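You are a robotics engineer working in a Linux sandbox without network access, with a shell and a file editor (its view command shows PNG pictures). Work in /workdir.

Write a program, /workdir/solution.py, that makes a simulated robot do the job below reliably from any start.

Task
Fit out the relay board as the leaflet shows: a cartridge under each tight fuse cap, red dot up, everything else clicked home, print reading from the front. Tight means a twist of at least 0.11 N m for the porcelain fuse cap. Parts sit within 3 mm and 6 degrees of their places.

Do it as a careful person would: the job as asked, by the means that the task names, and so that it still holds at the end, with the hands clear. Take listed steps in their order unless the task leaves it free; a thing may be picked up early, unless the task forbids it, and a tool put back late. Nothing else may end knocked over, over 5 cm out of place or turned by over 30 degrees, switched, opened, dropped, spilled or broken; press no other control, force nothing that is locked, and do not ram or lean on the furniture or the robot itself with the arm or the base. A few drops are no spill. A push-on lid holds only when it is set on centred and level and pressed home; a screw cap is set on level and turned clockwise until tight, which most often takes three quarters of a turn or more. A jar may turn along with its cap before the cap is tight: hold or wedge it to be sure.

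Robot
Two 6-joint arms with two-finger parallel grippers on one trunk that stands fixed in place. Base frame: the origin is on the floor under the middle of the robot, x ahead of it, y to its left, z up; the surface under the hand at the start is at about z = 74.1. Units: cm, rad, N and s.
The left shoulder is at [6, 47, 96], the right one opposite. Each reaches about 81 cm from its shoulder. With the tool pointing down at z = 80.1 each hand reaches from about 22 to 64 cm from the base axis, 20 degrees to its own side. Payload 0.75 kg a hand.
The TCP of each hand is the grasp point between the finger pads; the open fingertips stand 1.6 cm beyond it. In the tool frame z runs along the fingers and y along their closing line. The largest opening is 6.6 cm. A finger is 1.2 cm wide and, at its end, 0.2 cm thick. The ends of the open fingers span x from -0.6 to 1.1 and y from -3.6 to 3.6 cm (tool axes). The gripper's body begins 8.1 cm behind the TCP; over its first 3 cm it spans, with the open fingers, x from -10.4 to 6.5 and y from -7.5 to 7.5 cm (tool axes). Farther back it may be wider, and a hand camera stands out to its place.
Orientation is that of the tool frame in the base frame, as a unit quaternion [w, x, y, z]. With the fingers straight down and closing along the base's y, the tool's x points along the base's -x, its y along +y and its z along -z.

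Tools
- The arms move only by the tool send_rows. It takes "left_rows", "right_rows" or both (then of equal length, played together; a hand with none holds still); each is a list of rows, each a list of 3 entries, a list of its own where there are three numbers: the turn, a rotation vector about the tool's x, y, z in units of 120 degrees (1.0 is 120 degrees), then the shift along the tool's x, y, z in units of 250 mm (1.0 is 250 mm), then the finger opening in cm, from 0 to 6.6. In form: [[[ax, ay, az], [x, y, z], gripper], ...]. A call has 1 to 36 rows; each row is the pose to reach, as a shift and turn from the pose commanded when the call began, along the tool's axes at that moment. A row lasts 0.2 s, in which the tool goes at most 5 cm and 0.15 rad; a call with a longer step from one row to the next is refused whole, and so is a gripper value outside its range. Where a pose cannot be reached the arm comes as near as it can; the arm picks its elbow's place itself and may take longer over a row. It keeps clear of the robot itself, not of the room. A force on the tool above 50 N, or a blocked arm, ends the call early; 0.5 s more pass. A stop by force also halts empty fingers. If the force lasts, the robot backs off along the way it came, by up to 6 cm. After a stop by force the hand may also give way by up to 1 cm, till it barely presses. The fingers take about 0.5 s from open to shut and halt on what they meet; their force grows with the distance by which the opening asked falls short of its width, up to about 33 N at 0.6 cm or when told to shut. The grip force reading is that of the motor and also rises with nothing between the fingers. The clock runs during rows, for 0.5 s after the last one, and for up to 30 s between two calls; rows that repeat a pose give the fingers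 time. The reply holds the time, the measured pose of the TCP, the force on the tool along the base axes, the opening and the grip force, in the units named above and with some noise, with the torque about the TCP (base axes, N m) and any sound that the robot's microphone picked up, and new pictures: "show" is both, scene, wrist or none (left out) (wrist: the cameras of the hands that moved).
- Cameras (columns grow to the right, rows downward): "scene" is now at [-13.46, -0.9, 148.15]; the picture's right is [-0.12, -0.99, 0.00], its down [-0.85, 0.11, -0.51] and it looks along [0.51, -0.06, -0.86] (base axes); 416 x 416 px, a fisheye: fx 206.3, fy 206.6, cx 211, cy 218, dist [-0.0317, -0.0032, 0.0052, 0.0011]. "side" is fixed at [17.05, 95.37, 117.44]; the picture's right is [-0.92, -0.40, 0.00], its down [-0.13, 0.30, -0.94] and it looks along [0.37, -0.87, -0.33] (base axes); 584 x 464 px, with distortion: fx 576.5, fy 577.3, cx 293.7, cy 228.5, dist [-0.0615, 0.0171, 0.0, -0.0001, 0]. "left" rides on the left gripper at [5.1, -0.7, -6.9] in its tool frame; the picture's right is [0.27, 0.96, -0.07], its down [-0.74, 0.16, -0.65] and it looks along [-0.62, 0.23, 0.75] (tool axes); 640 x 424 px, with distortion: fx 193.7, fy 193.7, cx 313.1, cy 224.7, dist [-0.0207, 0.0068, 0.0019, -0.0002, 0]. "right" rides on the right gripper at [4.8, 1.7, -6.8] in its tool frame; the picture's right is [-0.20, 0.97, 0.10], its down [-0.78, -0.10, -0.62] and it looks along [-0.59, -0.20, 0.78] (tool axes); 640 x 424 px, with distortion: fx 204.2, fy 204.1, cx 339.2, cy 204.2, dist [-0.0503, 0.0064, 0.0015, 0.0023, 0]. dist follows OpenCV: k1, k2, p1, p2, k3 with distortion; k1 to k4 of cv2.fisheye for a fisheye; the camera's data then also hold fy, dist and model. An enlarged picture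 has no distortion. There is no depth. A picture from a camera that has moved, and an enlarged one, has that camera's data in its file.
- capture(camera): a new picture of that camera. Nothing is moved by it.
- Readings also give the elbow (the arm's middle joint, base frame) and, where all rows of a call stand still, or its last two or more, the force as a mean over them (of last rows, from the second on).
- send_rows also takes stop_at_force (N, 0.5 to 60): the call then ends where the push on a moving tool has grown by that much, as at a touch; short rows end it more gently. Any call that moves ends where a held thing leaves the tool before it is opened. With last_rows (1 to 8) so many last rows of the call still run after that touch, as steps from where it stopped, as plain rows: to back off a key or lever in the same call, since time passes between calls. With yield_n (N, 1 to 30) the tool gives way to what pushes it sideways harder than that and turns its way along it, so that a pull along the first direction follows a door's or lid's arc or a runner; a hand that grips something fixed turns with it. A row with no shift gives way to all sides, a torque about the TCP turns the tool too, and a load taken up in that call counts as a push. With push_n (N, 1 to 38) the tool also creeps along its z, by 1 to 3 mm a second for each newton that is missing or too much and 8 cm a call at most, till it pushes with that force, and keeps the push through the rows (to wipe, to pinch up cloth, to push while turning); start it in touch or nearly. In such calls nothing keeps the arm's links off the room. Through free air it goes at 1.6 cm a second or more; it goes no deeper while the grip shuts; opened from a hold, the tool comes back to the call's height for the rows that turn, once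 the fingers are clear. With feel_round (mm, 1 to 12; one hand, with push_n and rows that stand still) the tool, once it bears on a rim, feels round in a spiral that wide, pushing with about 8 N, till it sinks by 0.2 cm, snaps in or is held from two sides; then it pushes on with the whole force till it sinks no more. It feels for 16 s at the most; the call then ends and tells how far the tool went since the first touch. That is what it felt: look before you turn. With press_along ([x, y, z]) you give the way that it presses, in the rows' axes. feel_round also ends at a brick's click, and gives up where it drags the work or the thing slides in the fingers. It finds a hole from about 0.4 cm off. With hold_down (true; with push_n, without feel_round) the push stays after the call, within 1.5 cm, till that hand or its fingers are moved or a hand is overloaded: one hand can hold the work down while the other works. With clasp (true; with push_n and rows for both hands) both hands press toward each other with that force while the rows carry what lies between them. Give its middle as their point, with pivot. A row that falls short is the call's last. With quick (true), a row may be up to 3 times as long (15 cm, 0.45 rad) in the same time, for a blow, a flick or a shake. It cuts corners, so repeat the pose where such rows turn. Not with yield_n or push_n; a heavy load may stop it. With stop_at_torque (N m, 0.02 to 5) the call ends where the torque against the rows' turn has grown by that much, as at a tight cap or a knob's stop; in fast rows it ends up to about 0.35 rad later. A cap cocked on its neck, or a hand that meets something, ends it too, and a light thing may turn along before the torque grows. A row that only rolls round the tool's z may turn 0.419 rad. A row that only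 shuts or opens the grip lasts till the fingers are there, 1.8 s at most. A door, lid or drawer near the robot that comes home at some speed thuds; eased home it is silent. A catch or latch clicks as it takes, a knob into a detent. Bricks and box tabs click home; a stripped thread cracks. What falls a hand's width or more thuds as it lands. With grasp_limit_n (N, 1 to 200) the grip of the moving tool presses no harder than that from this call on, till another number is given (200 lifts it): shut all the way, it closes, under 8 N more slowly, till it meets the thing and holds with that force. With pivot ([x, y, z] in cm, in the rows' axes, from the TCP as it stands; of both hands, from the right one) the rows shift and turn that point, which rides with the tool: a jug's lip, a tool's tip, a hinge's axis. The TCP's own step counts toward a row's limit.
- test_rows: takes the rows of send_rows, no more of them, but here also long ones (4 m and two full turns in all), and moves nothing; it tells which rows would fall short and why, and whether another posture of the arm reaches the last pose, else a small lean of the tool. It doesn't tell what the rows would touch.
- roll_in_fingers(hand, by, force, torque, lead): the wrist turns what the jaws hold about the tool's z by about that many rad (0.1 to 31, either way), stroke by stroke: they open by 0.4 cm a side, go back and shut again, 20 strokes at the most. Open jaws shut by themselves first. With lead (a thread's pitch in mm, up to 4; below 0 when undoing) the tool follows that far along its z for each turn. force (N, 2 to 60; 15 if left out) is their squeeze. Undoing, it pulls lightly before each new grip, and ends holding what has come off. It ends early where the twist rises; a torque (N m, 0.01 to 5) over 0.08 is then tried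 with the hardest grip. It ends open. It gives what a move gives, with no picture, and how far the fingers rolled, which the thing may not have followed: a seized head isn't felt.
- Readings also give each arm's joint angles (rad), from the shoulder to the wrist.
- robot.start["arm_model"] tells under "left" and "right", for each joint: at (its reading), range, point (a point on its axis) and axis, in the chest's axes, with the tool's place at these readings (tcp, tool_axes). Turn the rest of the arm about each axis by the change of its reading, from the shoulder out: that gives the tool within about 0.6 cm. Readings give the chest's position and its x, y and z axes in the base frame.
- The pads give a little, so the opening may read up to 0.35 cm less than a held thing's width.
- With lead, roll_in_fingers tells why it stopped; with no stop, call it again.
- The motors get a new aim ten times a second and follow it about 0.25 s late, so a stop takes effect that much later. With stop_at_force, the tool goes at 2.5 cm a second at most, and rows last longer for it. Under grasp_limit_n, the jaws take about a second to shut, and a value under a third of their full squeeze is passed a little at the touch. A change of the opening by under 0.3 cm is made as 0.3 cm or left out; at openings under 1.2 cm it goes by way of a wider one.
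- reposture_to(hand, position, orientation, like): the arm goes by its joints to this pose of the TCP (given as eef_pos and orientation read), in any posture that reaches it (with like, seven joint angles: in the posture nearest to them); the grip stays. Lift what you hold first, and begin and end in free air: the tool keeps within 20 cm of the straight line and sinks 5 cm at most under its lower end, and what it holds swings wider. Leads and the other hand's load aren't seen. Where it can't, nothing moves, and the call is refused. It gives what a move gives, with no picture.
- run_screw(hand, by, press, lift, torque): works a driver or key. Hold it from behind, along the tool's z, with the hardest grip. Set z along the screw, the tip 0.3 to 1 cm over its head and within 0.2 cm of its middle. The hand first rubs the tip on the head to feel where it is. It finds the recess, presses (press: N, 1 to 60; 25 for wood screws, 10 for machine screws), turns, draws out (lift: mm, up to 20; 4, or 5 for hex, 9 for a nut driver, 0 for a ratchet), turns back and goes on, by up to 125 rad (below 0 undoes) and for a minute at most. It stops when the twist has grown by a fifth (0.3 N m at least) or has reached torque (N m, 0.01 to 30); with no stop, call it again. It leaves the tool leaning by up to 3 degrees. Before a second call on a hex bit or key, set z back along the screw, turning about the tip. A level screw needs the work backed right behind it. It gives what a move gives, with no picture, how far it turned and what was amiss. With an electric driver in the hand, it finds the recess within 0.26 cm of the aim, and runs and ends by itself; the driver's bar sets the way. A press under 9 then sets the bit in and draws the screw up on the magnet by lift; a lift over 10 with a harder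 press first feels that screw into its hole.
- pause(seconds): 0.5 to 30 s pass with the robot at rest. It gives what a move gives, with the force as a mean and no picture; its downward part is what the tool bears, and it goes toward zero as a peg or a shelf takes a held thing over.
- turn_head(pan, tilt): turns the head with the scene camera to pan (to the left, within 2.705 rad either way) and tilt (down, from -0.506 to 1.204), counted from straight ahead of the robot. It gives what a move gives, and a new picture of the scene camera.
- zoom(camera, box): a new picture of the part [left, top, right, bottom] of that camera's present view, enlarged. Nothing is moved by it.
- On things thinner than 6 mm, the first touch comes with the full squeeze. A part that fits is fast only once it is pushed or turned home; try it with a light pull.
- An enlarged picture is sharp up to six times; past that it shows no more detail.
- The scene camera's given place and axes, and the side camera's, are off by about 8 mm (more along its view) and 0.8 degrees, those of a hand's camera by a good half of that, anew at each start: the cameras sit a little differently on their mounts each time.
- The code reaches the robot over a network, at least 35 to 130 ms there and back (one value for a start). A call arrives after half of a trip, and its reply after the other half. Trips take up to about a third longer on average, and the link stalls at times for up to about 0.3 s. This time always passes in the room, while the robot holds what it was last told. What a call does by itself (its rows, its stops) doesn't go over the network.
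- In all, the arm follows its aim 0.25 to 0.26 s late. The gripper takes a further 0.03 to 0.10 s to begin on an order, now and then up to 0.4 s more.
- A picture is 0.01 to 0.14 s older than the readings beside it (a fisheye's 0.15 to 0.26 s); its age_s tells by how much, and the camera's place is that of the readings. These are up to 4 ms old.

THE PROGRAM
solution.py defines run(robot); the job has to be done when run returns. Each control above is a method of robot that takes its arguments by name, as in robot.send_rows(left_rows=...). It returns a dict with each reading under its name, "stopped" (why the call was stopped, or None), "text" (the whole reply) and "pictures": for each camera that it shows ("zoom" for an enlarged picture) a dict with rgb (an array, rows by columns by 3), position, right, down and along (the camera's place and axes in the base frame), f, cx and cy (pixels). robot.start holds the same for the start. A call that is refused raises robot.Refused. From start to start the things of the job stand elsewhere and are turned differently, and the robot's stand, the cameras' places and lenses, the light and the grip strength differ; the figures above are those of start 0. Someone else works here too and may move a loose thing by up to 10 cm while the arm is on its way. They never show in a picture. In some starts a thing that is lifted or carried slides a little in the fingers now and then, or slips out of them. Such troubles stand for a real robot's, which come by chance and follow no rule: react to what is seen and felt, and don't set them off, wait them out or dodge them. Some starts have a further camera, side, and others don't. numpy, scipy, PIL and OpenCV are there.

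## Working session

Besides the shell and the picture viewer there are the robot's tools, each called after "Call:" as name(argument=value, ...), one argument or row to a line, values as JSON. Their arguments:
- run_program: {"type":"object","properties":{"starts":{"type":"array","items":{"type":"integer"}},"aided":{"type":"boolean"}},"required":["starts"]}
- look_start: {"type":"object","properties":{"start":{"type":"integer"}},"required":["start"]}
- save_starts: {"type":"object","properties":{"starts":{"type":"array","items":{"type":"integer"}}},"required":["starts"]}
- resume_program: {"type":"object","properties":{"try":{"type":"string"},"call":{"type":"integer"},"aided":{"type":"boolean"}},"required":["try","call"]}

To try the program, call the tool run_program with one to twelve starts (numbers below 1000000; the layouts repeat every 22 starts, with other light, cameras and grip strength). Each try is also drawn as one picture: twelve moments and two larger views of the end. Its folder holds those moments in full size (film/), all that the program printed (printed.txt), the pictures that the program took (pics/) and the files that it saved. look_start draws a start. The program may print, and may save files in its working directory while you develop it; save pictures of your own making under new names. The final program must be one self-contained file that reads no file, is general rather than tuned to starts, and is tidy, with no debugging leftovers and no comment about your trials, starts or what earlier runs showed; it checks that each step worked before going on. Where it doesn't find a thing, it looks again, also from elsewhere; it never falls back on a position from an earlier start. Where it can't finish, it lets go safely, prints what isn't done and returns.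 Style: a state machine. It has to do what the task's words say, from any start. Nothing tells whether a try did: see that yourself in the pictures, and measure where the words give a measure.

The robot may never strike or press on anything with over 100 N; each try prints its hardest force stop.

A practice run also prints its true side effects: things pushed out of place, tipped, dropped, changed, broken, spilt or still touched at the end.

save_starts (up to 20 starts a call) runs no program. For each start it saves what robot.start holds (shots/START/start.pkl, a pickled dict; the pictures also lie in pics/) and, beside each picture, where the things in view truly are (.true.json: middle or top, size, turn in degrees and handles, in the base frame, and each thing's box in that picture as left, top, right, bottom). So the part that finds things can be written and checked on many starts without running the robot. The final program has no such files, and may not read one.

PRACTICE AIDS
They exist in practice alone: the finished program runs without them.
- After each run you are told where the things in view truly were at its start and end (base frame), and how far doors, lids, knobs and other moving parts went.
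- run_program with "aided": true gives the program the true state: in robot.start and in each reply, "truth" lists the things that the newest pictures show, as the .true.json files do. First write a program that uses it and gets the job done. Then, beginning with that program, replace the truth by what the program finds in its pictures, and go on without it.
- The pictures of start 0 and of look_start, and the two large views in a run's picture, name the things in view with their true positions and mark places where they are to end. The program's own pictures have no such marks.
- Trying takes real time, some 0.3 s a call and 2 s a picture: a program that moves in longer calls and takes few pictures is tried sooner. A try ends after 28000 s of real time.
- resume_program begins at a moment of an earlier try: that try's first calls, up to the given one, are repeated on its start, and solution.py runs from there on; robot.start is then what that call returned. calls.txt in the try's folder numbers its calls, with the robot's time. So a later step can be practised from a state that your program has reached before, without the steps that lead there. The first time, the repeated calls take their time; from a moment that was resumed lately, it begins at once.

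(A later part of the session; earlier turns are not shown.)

```bash
cd /workdir && ls && wc -l src/*.py dev/*.py
```

```text
dev
pics
runs
shots
solution.py
src
start0
tmp
   74 src/a_geometry.py
   70 src/b_shapes.py
  168 src/c_models.py
  294 src/d_vision.py
  219 src/e_arm.py
  272 src/f_bench.py
  168 src/g_plan.py
  365 src/h_job.py
   35 dev/base0.py
    8 dev/build.py
   66 dev/bundle.py
   97 dev/dbg.py
   77 dev/lib.py
   11 dev/sum.py
   24 dev/util.py
 1948 total
```

```bash
cd /workdir && cat src/h_job.py
```

```text
# --------------------------------------------------------------------------- the job

HEAD_POSES = [(0.1, 0.85), (-0.25, 0.95), (0.45, 0.75)]
# Where a hand looks at the board from: towards its own side, away, up, then yaw and tilt.
VIEWPOINTS = [(8, -14, 16, 0, 10), (-2, -10, 13, 50, 20), (16, 0, 12, 85, 10), (4, 0, 13, 30, 30),
              (8, -16, 12, -35, 0), (2, -12, 13, 0, 45)]
ATTEMPTS, SETBACKS = 12, 30
FULL_GRIP, TWISTING_GRIPS = 200, (14, 18, 24, 200)
TIGHT = 0.11


class Head:
    """The scene camera."""

    def __init__(self, robot):
        self.robot, self.poses = robot, itertools.cycle(HEAD_POSES)

    def turn(self):
        pan, tilt = next(self.poses)
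        self.picture = self.robot.turn_head(pan=pan, tilt=tilt)["pictures"]["scene"]

    def look(self, point, radius):
        picture, seen = self.picture, apply(inv(camera_pose(self.picture)), point)
        middle = unit(seen[:2]) * np.arctan2(norm(seen[:2]), seen[2]) * picture["f"] + (picture["cx"], picture["cy"])
        box = zoom_box(picture, middle, radius * picture["f"] / norm(seen))
        return View.of(self.robot.zoom(camera="scene", box=box)["pictures"]["zoom"])


class Job:
    """The state machine. A state is a method that returns the next state; a `Setback` leads to `recover`."""

    def __init__(self, robot):
        self.robot, self.bench, self.head = robot, Bench(), Head(robot)
        self.arms = [Arm(robot, name) for name in ("left", "right")]
        self.attempts = collections.Counter()
        self.arm, self.move, self.hold, self.setbacks = self.arms[0], None, None, 0

    def run(self, state):
        while state:
            try:
                state = state()
            except (Setback, self.robot.Refused) as trouble:
                print("Setback:", trouble)
                state = self.recover

    # ----- shared steps

    def park(self, arm):
        rest = hand_pose((28, 60 * arm.side, 106), 25 * arm.side)
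        if norm(arm.error(rest, PAD)[:3]) > 5:
            arm.follow(route(arm, rest, self.bench.obstacles()))

    def travel(self, arm, goal):
        for other in self.arms:
            if other is not arm:
                self.park(other)
        self.arm = arm
        if self.hold is None:
            arm.follow(route(arm, goal, self.bench.obstacles()))
        else:
            shape = self.move.part.kind.shape
            load = apply(self.hold, lattice(shape.low, shape.high, 2))
            arm.follow(route(arm, goal, self.bench.obstacles(self.move.part), load), 0.55)

    def surroundings(self, part):
        return [self.arm.fingers(), *self.bench.scene(part)]

    def is_holding(self):
        return self.hold is not None and self.arm.opening == 0 and abs(self.arm.width + 0.1 - self.move.grasp.width) < 0.4

    def measure_hold(self):
        """Finds how the part sits in the fingers."""
        arm, part, shape = self.arm, self.move.part, self.move.part.kind.shape
        if not self.is_holding():
            raise Setback(f"the {part.kind.name} is not in the fingers")
        guess, pads = arm.tool @ self.hold, inv(self.hold) @ pose(PAD)
        view, others = arm.look(apply(guess, shape.middle), shape.radius + 1), self.surroundings(part)
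        view = view if part.kind.is_slender else view.reduced(2)
        kept = fit_edges([view], shape, guess, guess, spread(0.03, (0.15, 0.3, 0.3), pads), others, (6, 3))
        slid = fit_edges([view], shape, guess, guess, spread((0.4, 0.03, 0.4), (0.3, 8, 0.3), pads), others, (24, 12, 6, 3))
        self.fits = kept[1], slid[1], to_vector(inv(kept[0]) @ slid[0]) * np.repeat([10, 57], 3)
        part.place, share = slid if slid[1] > kept[1] + 0.15 else kept
        self.hold = inv(arm.tool) @ part.place
        return share

    def measure_board(self):
        """The correction that takes the board to where this hand's camera sees it now."""
        bench, view = self.bench, self.arm.look()
        doubt = spread(0.25, 0.8, inv(bench.board) @ self.arm.tool)
        others = [self.arm.fingers(), *bench.things()]
        place, share = fit_edges([view], bench.board_shape, bench.board, bench.board, doubt, others, (8, 3))
        self.board_share = share
        return place @ inv(bench.board) if share > 0.35 else np.eye(4)

    def tool_for(self, height):
        """The tool's pose that holds the part this far over its goal."""
        return shift(z=height) @ self.correction @ self.move.goal @ inv(self.hold)

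    def height(self):
        """How far the held part is over its goal."""
        return -self.arm.error(self.tool_for(0), self.hold[:3, 3])[2]

    @property
    def entry(self):
        """How far over its goal the part meets its socket."""
        kind = self.move.part.kind
        return (kind.entry - kind.home) * self.bench.scale * (self.move.purpose == "fit")

    def is_entered(self):
        return self.height() < self.entry - 0.27

    def bring(self, height):
        self.arm.move(self.tool_for(height))
        self.arm.settle(self.tool_for(height), self.hold[:3, 3])

    def push(self, force):
        self.arm.push(self.tool_for(self.height()), self.hold[:3, 3], force)

    # ----- states

    def wake(self):
        for arm in self.arms:
            arm.find_aim()
            arm.move(shift(z=max(102 - arm.tool[2, 3], 1)) @ arm.tool)
            self.park(arm)
        return self.find_board

    def find_board(self):
        for _ in HEAD_POSES:
            self.head.turn()
            if self.bench.find_board(self.head.look(self.bench.board[:3, 3], 25)):
                return self.calibrate
        print("Nothing is done: the relay board was not found.")
        return None

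    def calibrate(self):
        for arm in self.arms:
            for index, (x, y, z, yaw, tilt) in enumerate(VIEWPOINTS):
                arm.opening = 2.5 if index in (0, 4) else OPEN
                self.travel(arm, self.bench.board @ hand_pose((-x * arm.side, y, z), 90 - yaw * arm.side, tilt))
                if arm.opening < OPEN:
                    self.bench.sight_fingers(arm)
                    arm.grip(OPEN)
                self.bench.sight_board(arm)
        return self.survey

    def survey(self):
        bench = self.bench
        for arm in self.arms:
            self.park(arm)
        self.views = views = [self.head.look((x, y, bench.table), 10) for x in (62, 36) for y in (42, 24, 6, -12, -30)]
        bench.anchor(views)
        bench.review(views)
        for leads, kind in itertools.product((8, 30), bench.kinds):
            if bench.missing(kind):
                bench.find_parts(views, kind, leads)
        return self.choose

    def open_seats(self):
        return [(kind, seat) for kind in self.bench.kinds for seat in kind.seats
                if not any(part.kind is kind and part.seat == seat for part in self.bench.parts)]

    def choose(self):
        for kind, seat in self.open_seats():
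            self.attempts[kind, seat] += 1
            is_empty = kind.fastening == "thread" and not any(part.seat == seat for part in self.bench.parts)
            if self.attempts[kind, seat] > ATTEMPTS or is_empty:
                continue
            moves = [plan_move(self.bench, self.arms, part, seat) for part in self.bench.parts
                     if part.kind is kind and not part.seat]
            self.seat, self.move = seat, min(moves, key=lambda move: move.cost, default=None)
            return self.inspect if moves and np.isfinite(self.move.cost) else self.survey
        return self.finish

    def inspect(self):
        """Looks at the part from just before it: it may not be where it was."""
        part, grasp, arm, shape = self.move.part, self.move.grasp, self.move.grasp.arm, self.move.part.kind.shape
        arm.opening = OPEN
        self.travel(arm, part.place @ self.move.spin @ grasp.pose @ shift(z=-HOVER))
        view, others = arm.look(part.middle, shape.radius + 2.5), self.surroundings(part)
        score, place = recognise(view, part.kind, part.place, 2, others)
        if score < LIKELY:
            self.bench.parts.remove(part)
            return self.survey
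        place, _ = fit_edges([view], shape, place, place, spread((0.3, 0.3, 0.04), (0.3, 0.3, 3)), others, (6, 3))
        change, part.place = to_vector(inv(part.place) @ place), place
        if norm(change[:3]) > 0.8 or norm(change[3:]) > 7 * DEG:
            return self.choose
        return self.drag if self.move.purpose == "drag" else self.take

    def drag(self):
        arm, part, hook, goal = self.arm, self.move.part, self.move.grasp, self.move.goal
        arm.grip(hook.width)
        for place in (shift(z=2) @ part.place, part.place):
            arm.move(place @ hook.pose)
        arm.move(goal @ hook.pose, 0.15, free=False)
        arm.move(shift(z=3) @ goal @ hook.pose, free=False)
        part.place = goal
        return self.choose

    def take(self):
        arm, grasp = self.arm, self.move.grasp
        tool = self.move.part.place @ self.move.spin @ grasp.pose
        arm.grip(grasp.width + 2.5 * FINGER_ROOM)
        arm.settle(tool @ shift(z=-2.6), PAD, 0.15)
        arm.settle(tool, PAD, 0.08, 0.13)
        arm.grip(0, grasp_limit_n=FULL_GRIP)
        missed = inv(arm.tool) @ tool
        self.hold = pose(apply(missed, PAD) * [1, 0, 1], (0, to_vector(missed)[4], 0)) @ inv(grasp.pose @ pose(PAD))
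        if not self.is_holding():
            raise Setback(f"the {self.move.part.kind.name} was missed")
        self.correction, self.misses, arm.sounds = np.eye(4), 0, ""
        way = (self.move.goal - self.move.part.place)[:3, 3]
        return self.fasten if self.move.purpose == "fit" and norm(way[:2]) < 0.3 and self.is_entered() else self.carry

    def carry(self):
        self.travel(self.arm, self.tool_for(self.entry + 2.5))
        self.measure_hold()
        return self.align if self.move.purpose == "fit" else self.set_down

    def set_down(self):
        self.bring(0.8)
        self.measure_hold()
        self.arm.move(self.tool_for(-0.15), 0.15, free=False)
        return self.release

    def put_aside(self):
        """The part cannot be fitted as it is held: it goes to a free spot, to be taken anew."""
        part, obstacles = self.move.part, self.bench.obstacles(self.move.part)
        grasp = dataclasses.replace(self.move.grasp, pose=inv(self.hold))
        spots = [(*rate(grasp, part.kind, spot, obstacles), spot) for spot in free_spots(part.kind, obstacles)]
        cost, spin, spot = min(spots, key=lambda option: option[0])
        self.move, self.correction = Move(part, grasp, spin, spot @ spin, cost, "rescue"), np.eye(4)
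        return self.carry

    def align(self):
        self.bring(self.entry + 0.7)
        share = self.measure_hold()
        self.correction = self.measure_board()
        if share < 0.25 or self.misses > 2:
            return self.put_aside
        self.arm.settle(self.tool_for(self.entry + 0.55), self.hold[:3, 3], upwards=0.35)
        return self.insert

    def insert(self):
        self.arm.move(self.tool_for(self.entry - 0.65), 0.15, free=False)
        if not self.is_entered():
            self.push(5)
        if not self.is_entered():
            self.misses += 1
            return self.align
        rest = THREAD_LENGTH * self.bench.scale * (self.move.part.kind.fastening == "thread")
        if self.entry > rest + 1.7:
            self.bring(rest + 0.8)
        self.arm.move(self.tool_for(rest), 0.15, free=False)
        return self.fasten

    def fasten(self):
        fastening = self.move.part.kind.fastening
        self.is_fast = fastening == "none"
        return {"none": self.release, "click": self.press, "thread": self.screw}[fastening]

    def press(self):
        """Presses harder step by step, and once more after the snap."""
        for force in (8, 15, 22, 29, 36):
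            snapped = "snap" in self.arm.sounds
            self.push(force)
            if snapped:
                break
        self.push(3)
        self.is_fast = "snap" in self.arm.sounds or self.height() < 0.15
        return self.release

    def screw(self):
        """Turns the cap stroke by stroke, till the fingers slip on it at well over the torque asked for."""
        arm, grasp, obstacles = self.arm, self.move.grasp, self.bench.obstacles(self.move.part)
        _, first, last = stroke_range(grasp, self.move.goal, obstacles)
        self.push(3)
        top, lead = self.height(), THREAD_LENGTH * self.bench.scale / (2 * np.pi * THREAD_TURNS)
        turned, idle, twists = 0.0, [0.08], []

        def tool(yaw, angle):
            return shift(z=max(top - lead * angle, 0)) @ self.correction @ self.move.goal @ turn(z=yaw) @ grasp.pose

        def sweep(yaws, angles):
            arm.follow([arm.reach(tool(*step)) for step in zip(yaws, angles)], 0.9, free=False)
            return arm.torque[2]

        yaws = np.linspace(first, last, 16)
        while len(twists) < 8 and sum(twist > 1.8 * TIGHT for twist in twists) < 2:
            if turned:
                arm.grip(grasp.width + 2.5 * FINGER_ROOM)
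                sweep(yaws[::-1], np.full(len(yaws), turned))
                arm.settle(tool(first, turned), PAD, 0.15, 0.25)
            arm.grip(0, grasp_limit_n=TWISTING_GRIPS[len(twists) // 2])
            if not self.is_holding():
                raise Setback("the fuse cap is not in the fingers")
            angles = turned + first - yaws
            turned = angles[-1]
            if lead * turned < top - 0.1 and idle[-1] < np.median(idle) + TIGHT:
                idle.append(sweep(yaws, angles))
            else:
                twists.append(max(map(sweep, np.split(yaws, 4), np.split(angles, 4))) - np.median(idle))
        self.twists = np.round(idle, 2), np.round(twists, 2), turned / DEG, top
        self.is_fast = max(twists) > 1.4 * TIGHT
        return self.release

    def release(self):
        arm, part = self.arm, self.move.part
        arm.grip(self.move.grasp.width + 2 * FINGER_ROOM)
        part.place, self.hold = self.move.goal, None
        arm.move(arm.tool @ shift(z=-HOVER + 1), free=False)
        return self.verify if self.move.purpose == "fit" else self.choose

    def verify(self):
        """Measures the part in its seat, now that the fingers have let go."""
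        part, shape = self.move.part, self.move.part.kind.shape
        self.arm.grip(min(self.arm.opening + 1.5, OPEN))
        home = self.measure_board() @ part.place
        view, others = self.arm.look(part.middle, shape.radius + 1.5), self.surroundings(part)
        view = view if part.kind.is_slender else view.reduced(2)
        fits = [fit_edges([view], shape, guess, guess, spread((0.03, 0.03, 0.2), 0.4), others, (8, 4))
                for guess in (home, shift(z=0.35) @ home)]
        place, share = fits[int(fits[1][1] > fits[0][1] + 0.05)]
        error = to_vector(inv(home) @ place)
        self.verdict = error * np.repeat([10, 57], 3), share, self.is_fast
        slack = 0.6 if part.kind.fastening == "none" else 0.22
        if self.is_fast and share > 0.3 and norm(error[:2]) < 0.25 and error[2] < slack and norm(error[3:]) < 5 * DEG:
            part.seat = self.seat
        else:
            part.place = part.place @ from_vector(error)
        return self.choose

    def recover(self):
        """Gets the hand free, with the part if it is in the air, and takes stock."""
        arm, self.setbacks = self.arm, self.setbacks + 1
        if self.setbacks > SETBACKS + 3:
            return self.report
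        keeps = self.is_holding() and self.move.purpose != "rescue" and not self.is_entered()
        if not keeps:
            self.hold = None
            arm.grip(arm.width + 2 * FINGER_ROOM)
        if arm.tool[2, 3] < self.bench.table + 14:
            arm.move(shift(z=4) @ arm.tool, free=False)
        if not arm.aim_known:
            arm.find_aim()
        return self.put_aside if keeps else self.survey if self.setbacks < SETBACKS else self.finish

    def finish(self):
        for arm in self.arms:
            self.park(arm)
        return self.report

    def report(self):
        for kind, seat in self.open_seats():
            print(f"Not done: {kind.name} {sorted(kind.seats).index(seat) + 1} of {len(kind.seats)}.")
        if not self.open_seats():
            print("The relay board is fitted out.")


def run(robot):
    job = Job(robot)
    job.run(job.wake)
```

```bash
cd /workdir && cat src/a_geometry.py src/b_shapes.py src/c_models.py
```

```text
import collections
import dataclasses
import functools
import itertools

import cv2
import numpy as np
from scipy.optimize import least_squares
from scipy.spatial.transform import Rotation

cv2.setNumThreads(1)


# --------------------------------------------------------------------------- geometry
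# Poses are 4 x 4 matrices, lengths are in cm and angles in rad.

DEG = np.pi / 180
inv = np.linalg.inv
norm = np.linalg.norm


def pose(shift=(0, 0, 0), turn=(0, 0, 0)):
    """The pose with this origin and rotation vector."""
    result = np.eye(4)
    result[:3, :3] = cv2.Rodrigues(np.array(turn, float))[0]
    result[:3, 3] = shift
    return result


def shift(x=0.0, y=0.0, z=0.0):
    return pose((x, y, z))


def turn(x=0.0, y=0.0, z=0.0):
    return pose(turn=(x, y, z))


def to_vector(matrix):
    """A pose as six numbers: origin, then rotation vector."""
    return np.r_[matrix[:3, 3], Rotation.from_matrix(matrix[:3, :3]).as_rotvec()]


def from_vector(vector):
    return pose(vector[:3], vector[3:])


def apply(matrix, points):
    return np.asarray(points, float) @ matrix[:3, :3].T + matrix[:3, 3]


def unit(vectors):
    return vectors / np.maximum(norm(vectors, axis=-1, keepdims=True), 1e-9)


def wrap(angle):
    return (angle + np.pi) % (2 * np.pi) - np.pi


def yaw_of(matrix):
    return np.arctan2(matrix[1, 0] - matrix[0, 1], matrix[0, 0] + matrix[1, 1])


def lean_of(matrix):
    return np.arccos(np.clip(matrix[2, 2], -1, 1))


def spread(shifts, turns, about=np.eye(4)):
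    """Covariance of a pose that is uncertain by these cm and degrees along the axes of `about`."""
    axes, origin = about[:3, :3], about[:3, 3]
    carry = np.zeros((6, 6))
    carry[:3, :3] = carry[3:, 3:] = axes
    carry[:3, 3:] = np.cross(origin, axes.T).T
    sigma = np.r_[np.broadcast_to(shifts, 3), np.broadcast_to(turns, 3) * DEG]
    return carry @ np.diag(sigma ** 2) @ carry.T


# --------------------------------------------------------------------------- shapes

def rect(width, depth, z):
    return np.array([[-1, -1, 0], [1, -1, 0], [1, 1, 0], [-1, 1, 0]]) * [width / 2, depth / 2, 0] + [0, 0, z]


def disc(radius, z, corners=24):
    angle = np.arange(corners) * 2 * np.pi / corners
    radius = radius / (1 - (np.pi / corners) ** 2 / 3)
    return np.c_[radius * np.cos(angle), radius * np.sin(angle), np.full(corners, z)]


class Shape:
    """A thing's looks: flat coloured faces and the edges between them. Its `solids` are what is in the way."""

    def __init__(self):
        self.points, self.faces, self.colours, self.solids = [], [], [], []

    def loft(self, rings, colours, at=(0, 0)):
        """Skins a stack of rings and closes the last one; `at` is an x, y offset or a pose."""
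        place = at if np.ndim(at) == 2 else shift(*at)
        colours = np.broadcast_to(colours, (len(rings), 3))
        first, count = len(self.points), len(rings[0])
        self.points += list(apply(place, np.concatenate(rings)))
        for level, colour in enumerate(colours[:-1]):
            low = first + level * count
            for i in range(count):
                j = (i + 1) % count
                self.faces.append([low + i, low + j, low + count + j, low + count + i])
                self.colours.append(colour)
        self.faces.append(list(range(len(self.points) - count, len(self.points))))
        self.colours.append(colours[-1])
        low, high = np.min(self.points[first:], 0), np.max(self.points[first:], 0)
        if (high - low > (1.2, 1.2, 0.3)).all():
            self.solid(low, high, count > 4)

    def solid(self, low, high, is_round=False):
        """Adds a block: its middle, its half sizes and the radius of its upright edges."""
        half = np.subtract(high, low) / 2
        self.solids.append(np.r_[low + half, half, half[0] * is_round])

    def box(self, width, depth, low, high, colour, at=(0, 0), bevel=0.0):
        rings = [rect(width, depth, low), rect(width, depth, high - bevel)]
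        if bevel:
            rings.append(rect(width - 2 * bevel, depth - 2 * bevel, high))
        self.loft(rings, colour, at)

    def finish(self, scale=1.0):
        self.points, self.solids = np.array(self.points) * scale, np.array(self.solids) * scale
        self.low, self.high = self.points.min(0), self.points.max(0)
        self.middle = np.array([0, 0, (self.low[2] + self.high[2]) / 2])
        self.radius = norm(self.points - self.middle, axis=1).max()
        self.colours = np.array(self.colours, np.float32)
        self.anchors = np.array([face[0] for face in self.faces])
        a, b, c = (self.points[[face[k * len(face) // 3] for face in self.faces]] for k in range(3))
        self.normals = unit(np.cross(b - a, c - a))
        sides = {}
        for index, face in enumerate(self.faces):
            for edge in zip(face, face[1:] + face[:1]):
                sides.setdefault(tuple(sorted(edge)), []).append(index)
        self.edges = np.array(list(sides))
        self.sides = np.array([(pair[0], pair[-1]) for pair in sides.values()])
        left, right = self.sides.T
        self.marked = ((left == right) | ((self.normals[left] * self.normals[right]).sum(1) < 0.85)
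                       | (self.colours[left] != self.colours[right]).any(1))
        self.corners = np.concatenate(self.faces)
        self.starts = np.cumsum([0] + [len(face) for face in self.faces[:-1]])
        return self


# --------------------------------------------------------------------------- the kit, at its nominal size
# Every thing has x to the right, y away from the reader and z up.

MAT = (105, 175, 150)
WHITE, PORCELAIN, PLATE, CREAM = (240, 240, 235), (235, 235, 222), (200, 205, 202), (225, 222, 195)
BLACK, SLATE, GREY, STEEL = (58, 60, 60), (88, 92, 98), (165, 175, 188), (200, 205, 205)
BLUE, NAVY, RED, BRASS = (62, 92, 190), (55, 100, 165), (200, 65, 75), (200, 170, 50)
ORANGE, RUST, GREEN, AMBER = (235, 140, 55), (215, 115, 75), (55, 140, 80), (150, 190, 90)

PLATE_HEIGHT = _(1.2)
PLATE_SIZE = (32.0, 25.0)
FUSE_SEATS = [(-13.0 + 6.0 * i, 8.0) for i in range(3)]
RELAY_SEATS = [(-13.0 + 5.4 * i, -0.5) for i in range(4)]
TIMER_SEATS = [(12.5, 8.0), (12.5, -0.5)]
CONTACTOR_SEAT = (5.5, 8.0)
TERMINAL_SEATS = [(-8.0, -10.6), (7.0, -10.6)]
THREAD_LENGTH, THREAD_TURNS = 1.3, 3.6
DUCT_Y, DUCT_LENGTH = -6.6, 15.0
COVER_SEATS = [(side * DUCT_LENGTH / 2, DUCT_Y) for side in (-1, 1)]


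def add_screws(shape, at, pitch, y, z, radius, colour=STEEL):
    for i, side in itertools.product(range(4), (-1, 1)):
        shape.loft([disc(radius, z, 8)], colour, (at[0] + (i - 1.5) * pitch, at[1] + side * y))


def add_collar(shape, at, width, depth, low, high, rim, wall, floor, colour):
    """A socket's rectangular collar with its lead-in."""
    inner = width - 2 * wall, depth - 2 * wall
    shape.loft([rect(width, depth, low), rect(width, depth, high), rect(width - 2 * rim, depth - 2 * rim, high),
                rect(*inner, high - 0.4), rect(*inner, low + 0.05)], [colour] * 4 + [floor], at)


def board_shape():
    shape = Shape()
    shape.box(*PLATE_SIZE, _(-1.05), _(-0.19), PLATE)
    for x, y in FUSE_SEATS:
        neck, bore, top = _(1.911), _(1.389), _(3.62)
        shape.box(_(4.17), _(6.0), 0, _(0.78), (215, 215, 200), (x, y))
        shape.loft([disc(neck, 0.6), disc(neck, top - 0.12), disc(neck - 0.12, top), disc(bore, _(3.445)),
                    disc(bore, _(2.255)), disc(bore - 0.2, 1.0)],
                   [WHITE, WHITE, WHITE, BRASS, PLATE, (130, 130, 120)], (x, y))
        for side in (-1, 1):
            shape.box(_(1.313), _(0.786), _(0.83), _(1.397), BRASS, (x, y + side * _(2.401)))
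    shape.box(_(4.408), _(6.871), 0, 3.1, BLACK, CONTACTOR_SEAT)
    shape.box(_(4.516), _(7.012), _(3.136), _(4.998), PORCELAIN, CONTACTOR_SEAT, 0.15)
    add_screws(shape, CONTACTOR_SEAT, _(1.065), _(2.795), _(5.036), _(0.372), (170, 170, 165))
    shape.box(4.4, 4.0, 4.9, 6.2, PORCELAIN, CONTACTOR_SEAT, 0.15)
    shape.loft([rect(_(2.378), _(2.6), _(6.198)), rect(_(2.388), _(2.597), _(6.687)), rect(_(2.057), _(2.23), _(6.872))],
               (75, 78, 80), CONTACTOR_SEAT)
    for (x, y), colour in zip(RELAY_SEATS, (NAVY, RUST, RUST, NAVY)):
        deck = _(1.573)
        shape.box(_(2.809), _(5.627), 0, deck, BLACK, (x, y))
        add_screws(shape, (x, y), _(0.716), _(2.475), _(1.571), _(0.159), (170, 170, 170))
        add_collar(shape, (x, y), _(2.904), _(3.509), deck, _(2.505), _(0.16), _(0.367), BLACK, colour)
    for x, y in TIMER_SEATS:
        deck, strip, ring, bore, top = _(0.763), _(1.512), _(1.897), _(1.41), _(2.091)
        shape.box(_(4.167), _(5.295), 0, deck, BLACK, (x, y))
        for side in (-1, 1):
            shape.box(_(4.162), _(0.632), deck, strip, BLACK, (x, y + side * _(2.325)))
        add_screws(shape, (x, y), _(0.996), _(2.418), _(1.525), _(0.242), (170, 170, 170))
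        shape.loft([disc(ring, deck), disc(ring, top), disc(bore, top), disc(bore - 0.15, deck + 0.02)],
                   [BLACK, (78, 80, 80), BLACK, (40, 40, 40)], (x, y))
    for i in (-1, 0, 1):
        width, depth = _(0.578), _(2.6)
        shape.loft([rect(width, depth, 0), rect(width, depth, _(3.033)), rect(_(0.211), depth, _(3.396))], GREY,
                   (i * DUCT_LENGTH, DUCT_Y))
    shape.solid((-DUCT_LENGTH - 0.3, DUCT_Y - 1.25, 0), (DUCT_LENGTH + 0.3, DUCT_Y + 1.25, 3.0))
    shape.box(2 * DUCT_LENGTH, 2.1, 0, 0.3, (70, 70, 80), (0, DUCT_Y))
    for side in (-1, 1):
        y, wall, sill = DUCT_Y + side * _(1.1), _(0.27), _(0.85)
        shape.box(2 * DUCT_LENGTH, wall, 0, sill, GREY, (0, y))
        for x in np.arange(0.5 - DUCT_LENGTH, DUCT_LENGTH):
            shape.box(_(0.7), wall, sill, _(2.76), GREY, (x, y))
    for seat, width, colour in zip(TERMINAL_SEATS, (_(4.534), _(3.502)), (GREEN, ORANGE)):
        add_collar(shape, seat, width, _(1.994), 0, _(1.385), _(0.15), _(0.349), np.multiply(colour, 0.7), colour)
    return shape


def cartridge_shape():
    shape = Shape()
    radius, top = _(1.053), _(5.008)
    shape.loft([disc(radius, z) for z in (_(-0.041), _(0.787), _(2.215), _(2.809), _(4.302), top - 0.1)]
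               + [disc(radius - _(0.092), top), disc(_(0.366), top)],
               [(190, 235, 205), (285, 285, 270), (225, 70, 85), (285, 285, 270), (190, 235, 205), STEEL, WHITE, RED])
    return shape


def cap_shape():
    shape = Shape()
    thread, body, skirt, top = _(1.335), _(1.68), _(1.54), _(4.134)
    shape.loft([disc(thread, _(0.066)), disc(thread, skirt), disc(body, skirt), disc(body, _(3.421)),
                disc(_(1.567), top - 0.25), disc(1.2, top), disc(_(0.654), top), disc(_(0.471), top)],
               [BRASS, WHITE, WHITE, WHITE, WHITE, WHITE, BRASS, (85, 70, 60)])
    return shape


def relay_shape(colour):
    shape = Shape()
    width, depth, base, lid, top = _(2.091), _(2.69), _(1.074), _(3.565), _(4.096)
    shape.box(_(2.076), _(2.674), _(0.671), base, BLACK)
    shape.box(width, depth, lid, top, colour, bevel=0.06)
    shape.loft([rect(width, depth, base), rect(width, depth, lid)], AMBER)
    shape.loft([rect(_(1.211), _(0.25), top + 0.01)], WHITE, (0, _(-0.987)))
    return shape


def timer_shape():
    shape = Shape()
    depth, base, top, dial = _(4.958), _(1.902), _(6.108), _(1.14)
    shape.box(_(3.963), _(4.963), _(1.213), base, BLACK)
    shape.box(_(3.961), depth, base, top, CREAM, bevel=0.08)
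    shape.loft([disc(dial, top), disc(dial, _(6.688))], SLATE, (0, _(0.2)))
    shape.loft([disc(_(0.186), top + 0.01, 8)], RED, (_(-1.436), _(2.054)))
    return shape


def contact_block_shape():
    shape = Shape()
    deck, top = _(2.432), _(3.608)
    shape.box(_(4.369), _(4.498), _(0.125), deck, SLATE, bevel=0.08)
    shape.box(_(4.382), _(1.926), deck, top, SLATE, bevel=0.08)
    add_screws(shape, (0, 0), _(1.09), _(1.81), deck + _(-0.014), _(0.235))
    shape.loft([rect(_(4.004), _(0.906), top + 0.01)], WHITE, (0, _(-0.431)))
    shape.loft([rect(_(0.781), _(0.487), top + _(0.061))], (100, 135, 220), (0, _(0.573)))
    return shape


def terminal_shape(poles, colour):
    shape = Shape()
    length, waist, top = poles * _(1.005), _(1.066), _(3.001)
    shape.box(length - _(0.189), _(1.304), _(0.095), waist, colour)
    shape.box(length + _(0.023), _(1.775), waist, top, colour, bevel=0.06)
    shape.loft([rect(length - _(0.255), _(0.614), top + 0.01)], WHITE, (0, _(-0.508)))
    for i in range(poles):
        x = (i - (poles - 1) / 2) * _(1.015)
        shape.loft([rect(_(0.557), _(0.558), top + 0.01)], BLACK, (x, _(0.34)))
        shape.loft([disc(_(0.317), 0, 8)], STEEL, pose((x, _(-0.994), _(2.107)), (np.pi / 2, 0, 0)))
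    return shape


def cover_shape():
    shape = Shape()
    shape.box(_(14.166), _(3.085), _(-0.016), _(1.131), GREY)
    return shape


def leaflet_shape():
    shape = Shape()
    shape.box(46, 4, -2, 28, WHITE, (0, 2))
    return shape


LEAFLET = leaflet_shape().finish()
PAD = np.array([0.25, 0, 0.7])
# Sections of a finger in the tool's axes, the gripper being shut: z, least and greatest x, least and greatest y.
FINGER = [(-8.1, -2.0, 1.9, 0.9, 2.7), (-5.9, -2.5, 2.3, 0.78, 2.7), (-4.9, -2.5, 2.7, 0.65, 2.6),
          (-3.64, -2.036, 1.862, 0.515, 2.51), (1.6, -0.168, 0.833, 0.0, 0.169)]


def fingers_shape(opening):
    shape = Shape()
    for side in (-1, 1):
        shape.loft([rect(front - back, outer - inner, z) + [(back + front) / 2, side * (opening + inner + outer) / 2, 0]
                    for z, back, front, inner, outer in FINGER], (50, 52, 50))
    return shape.finish()
```

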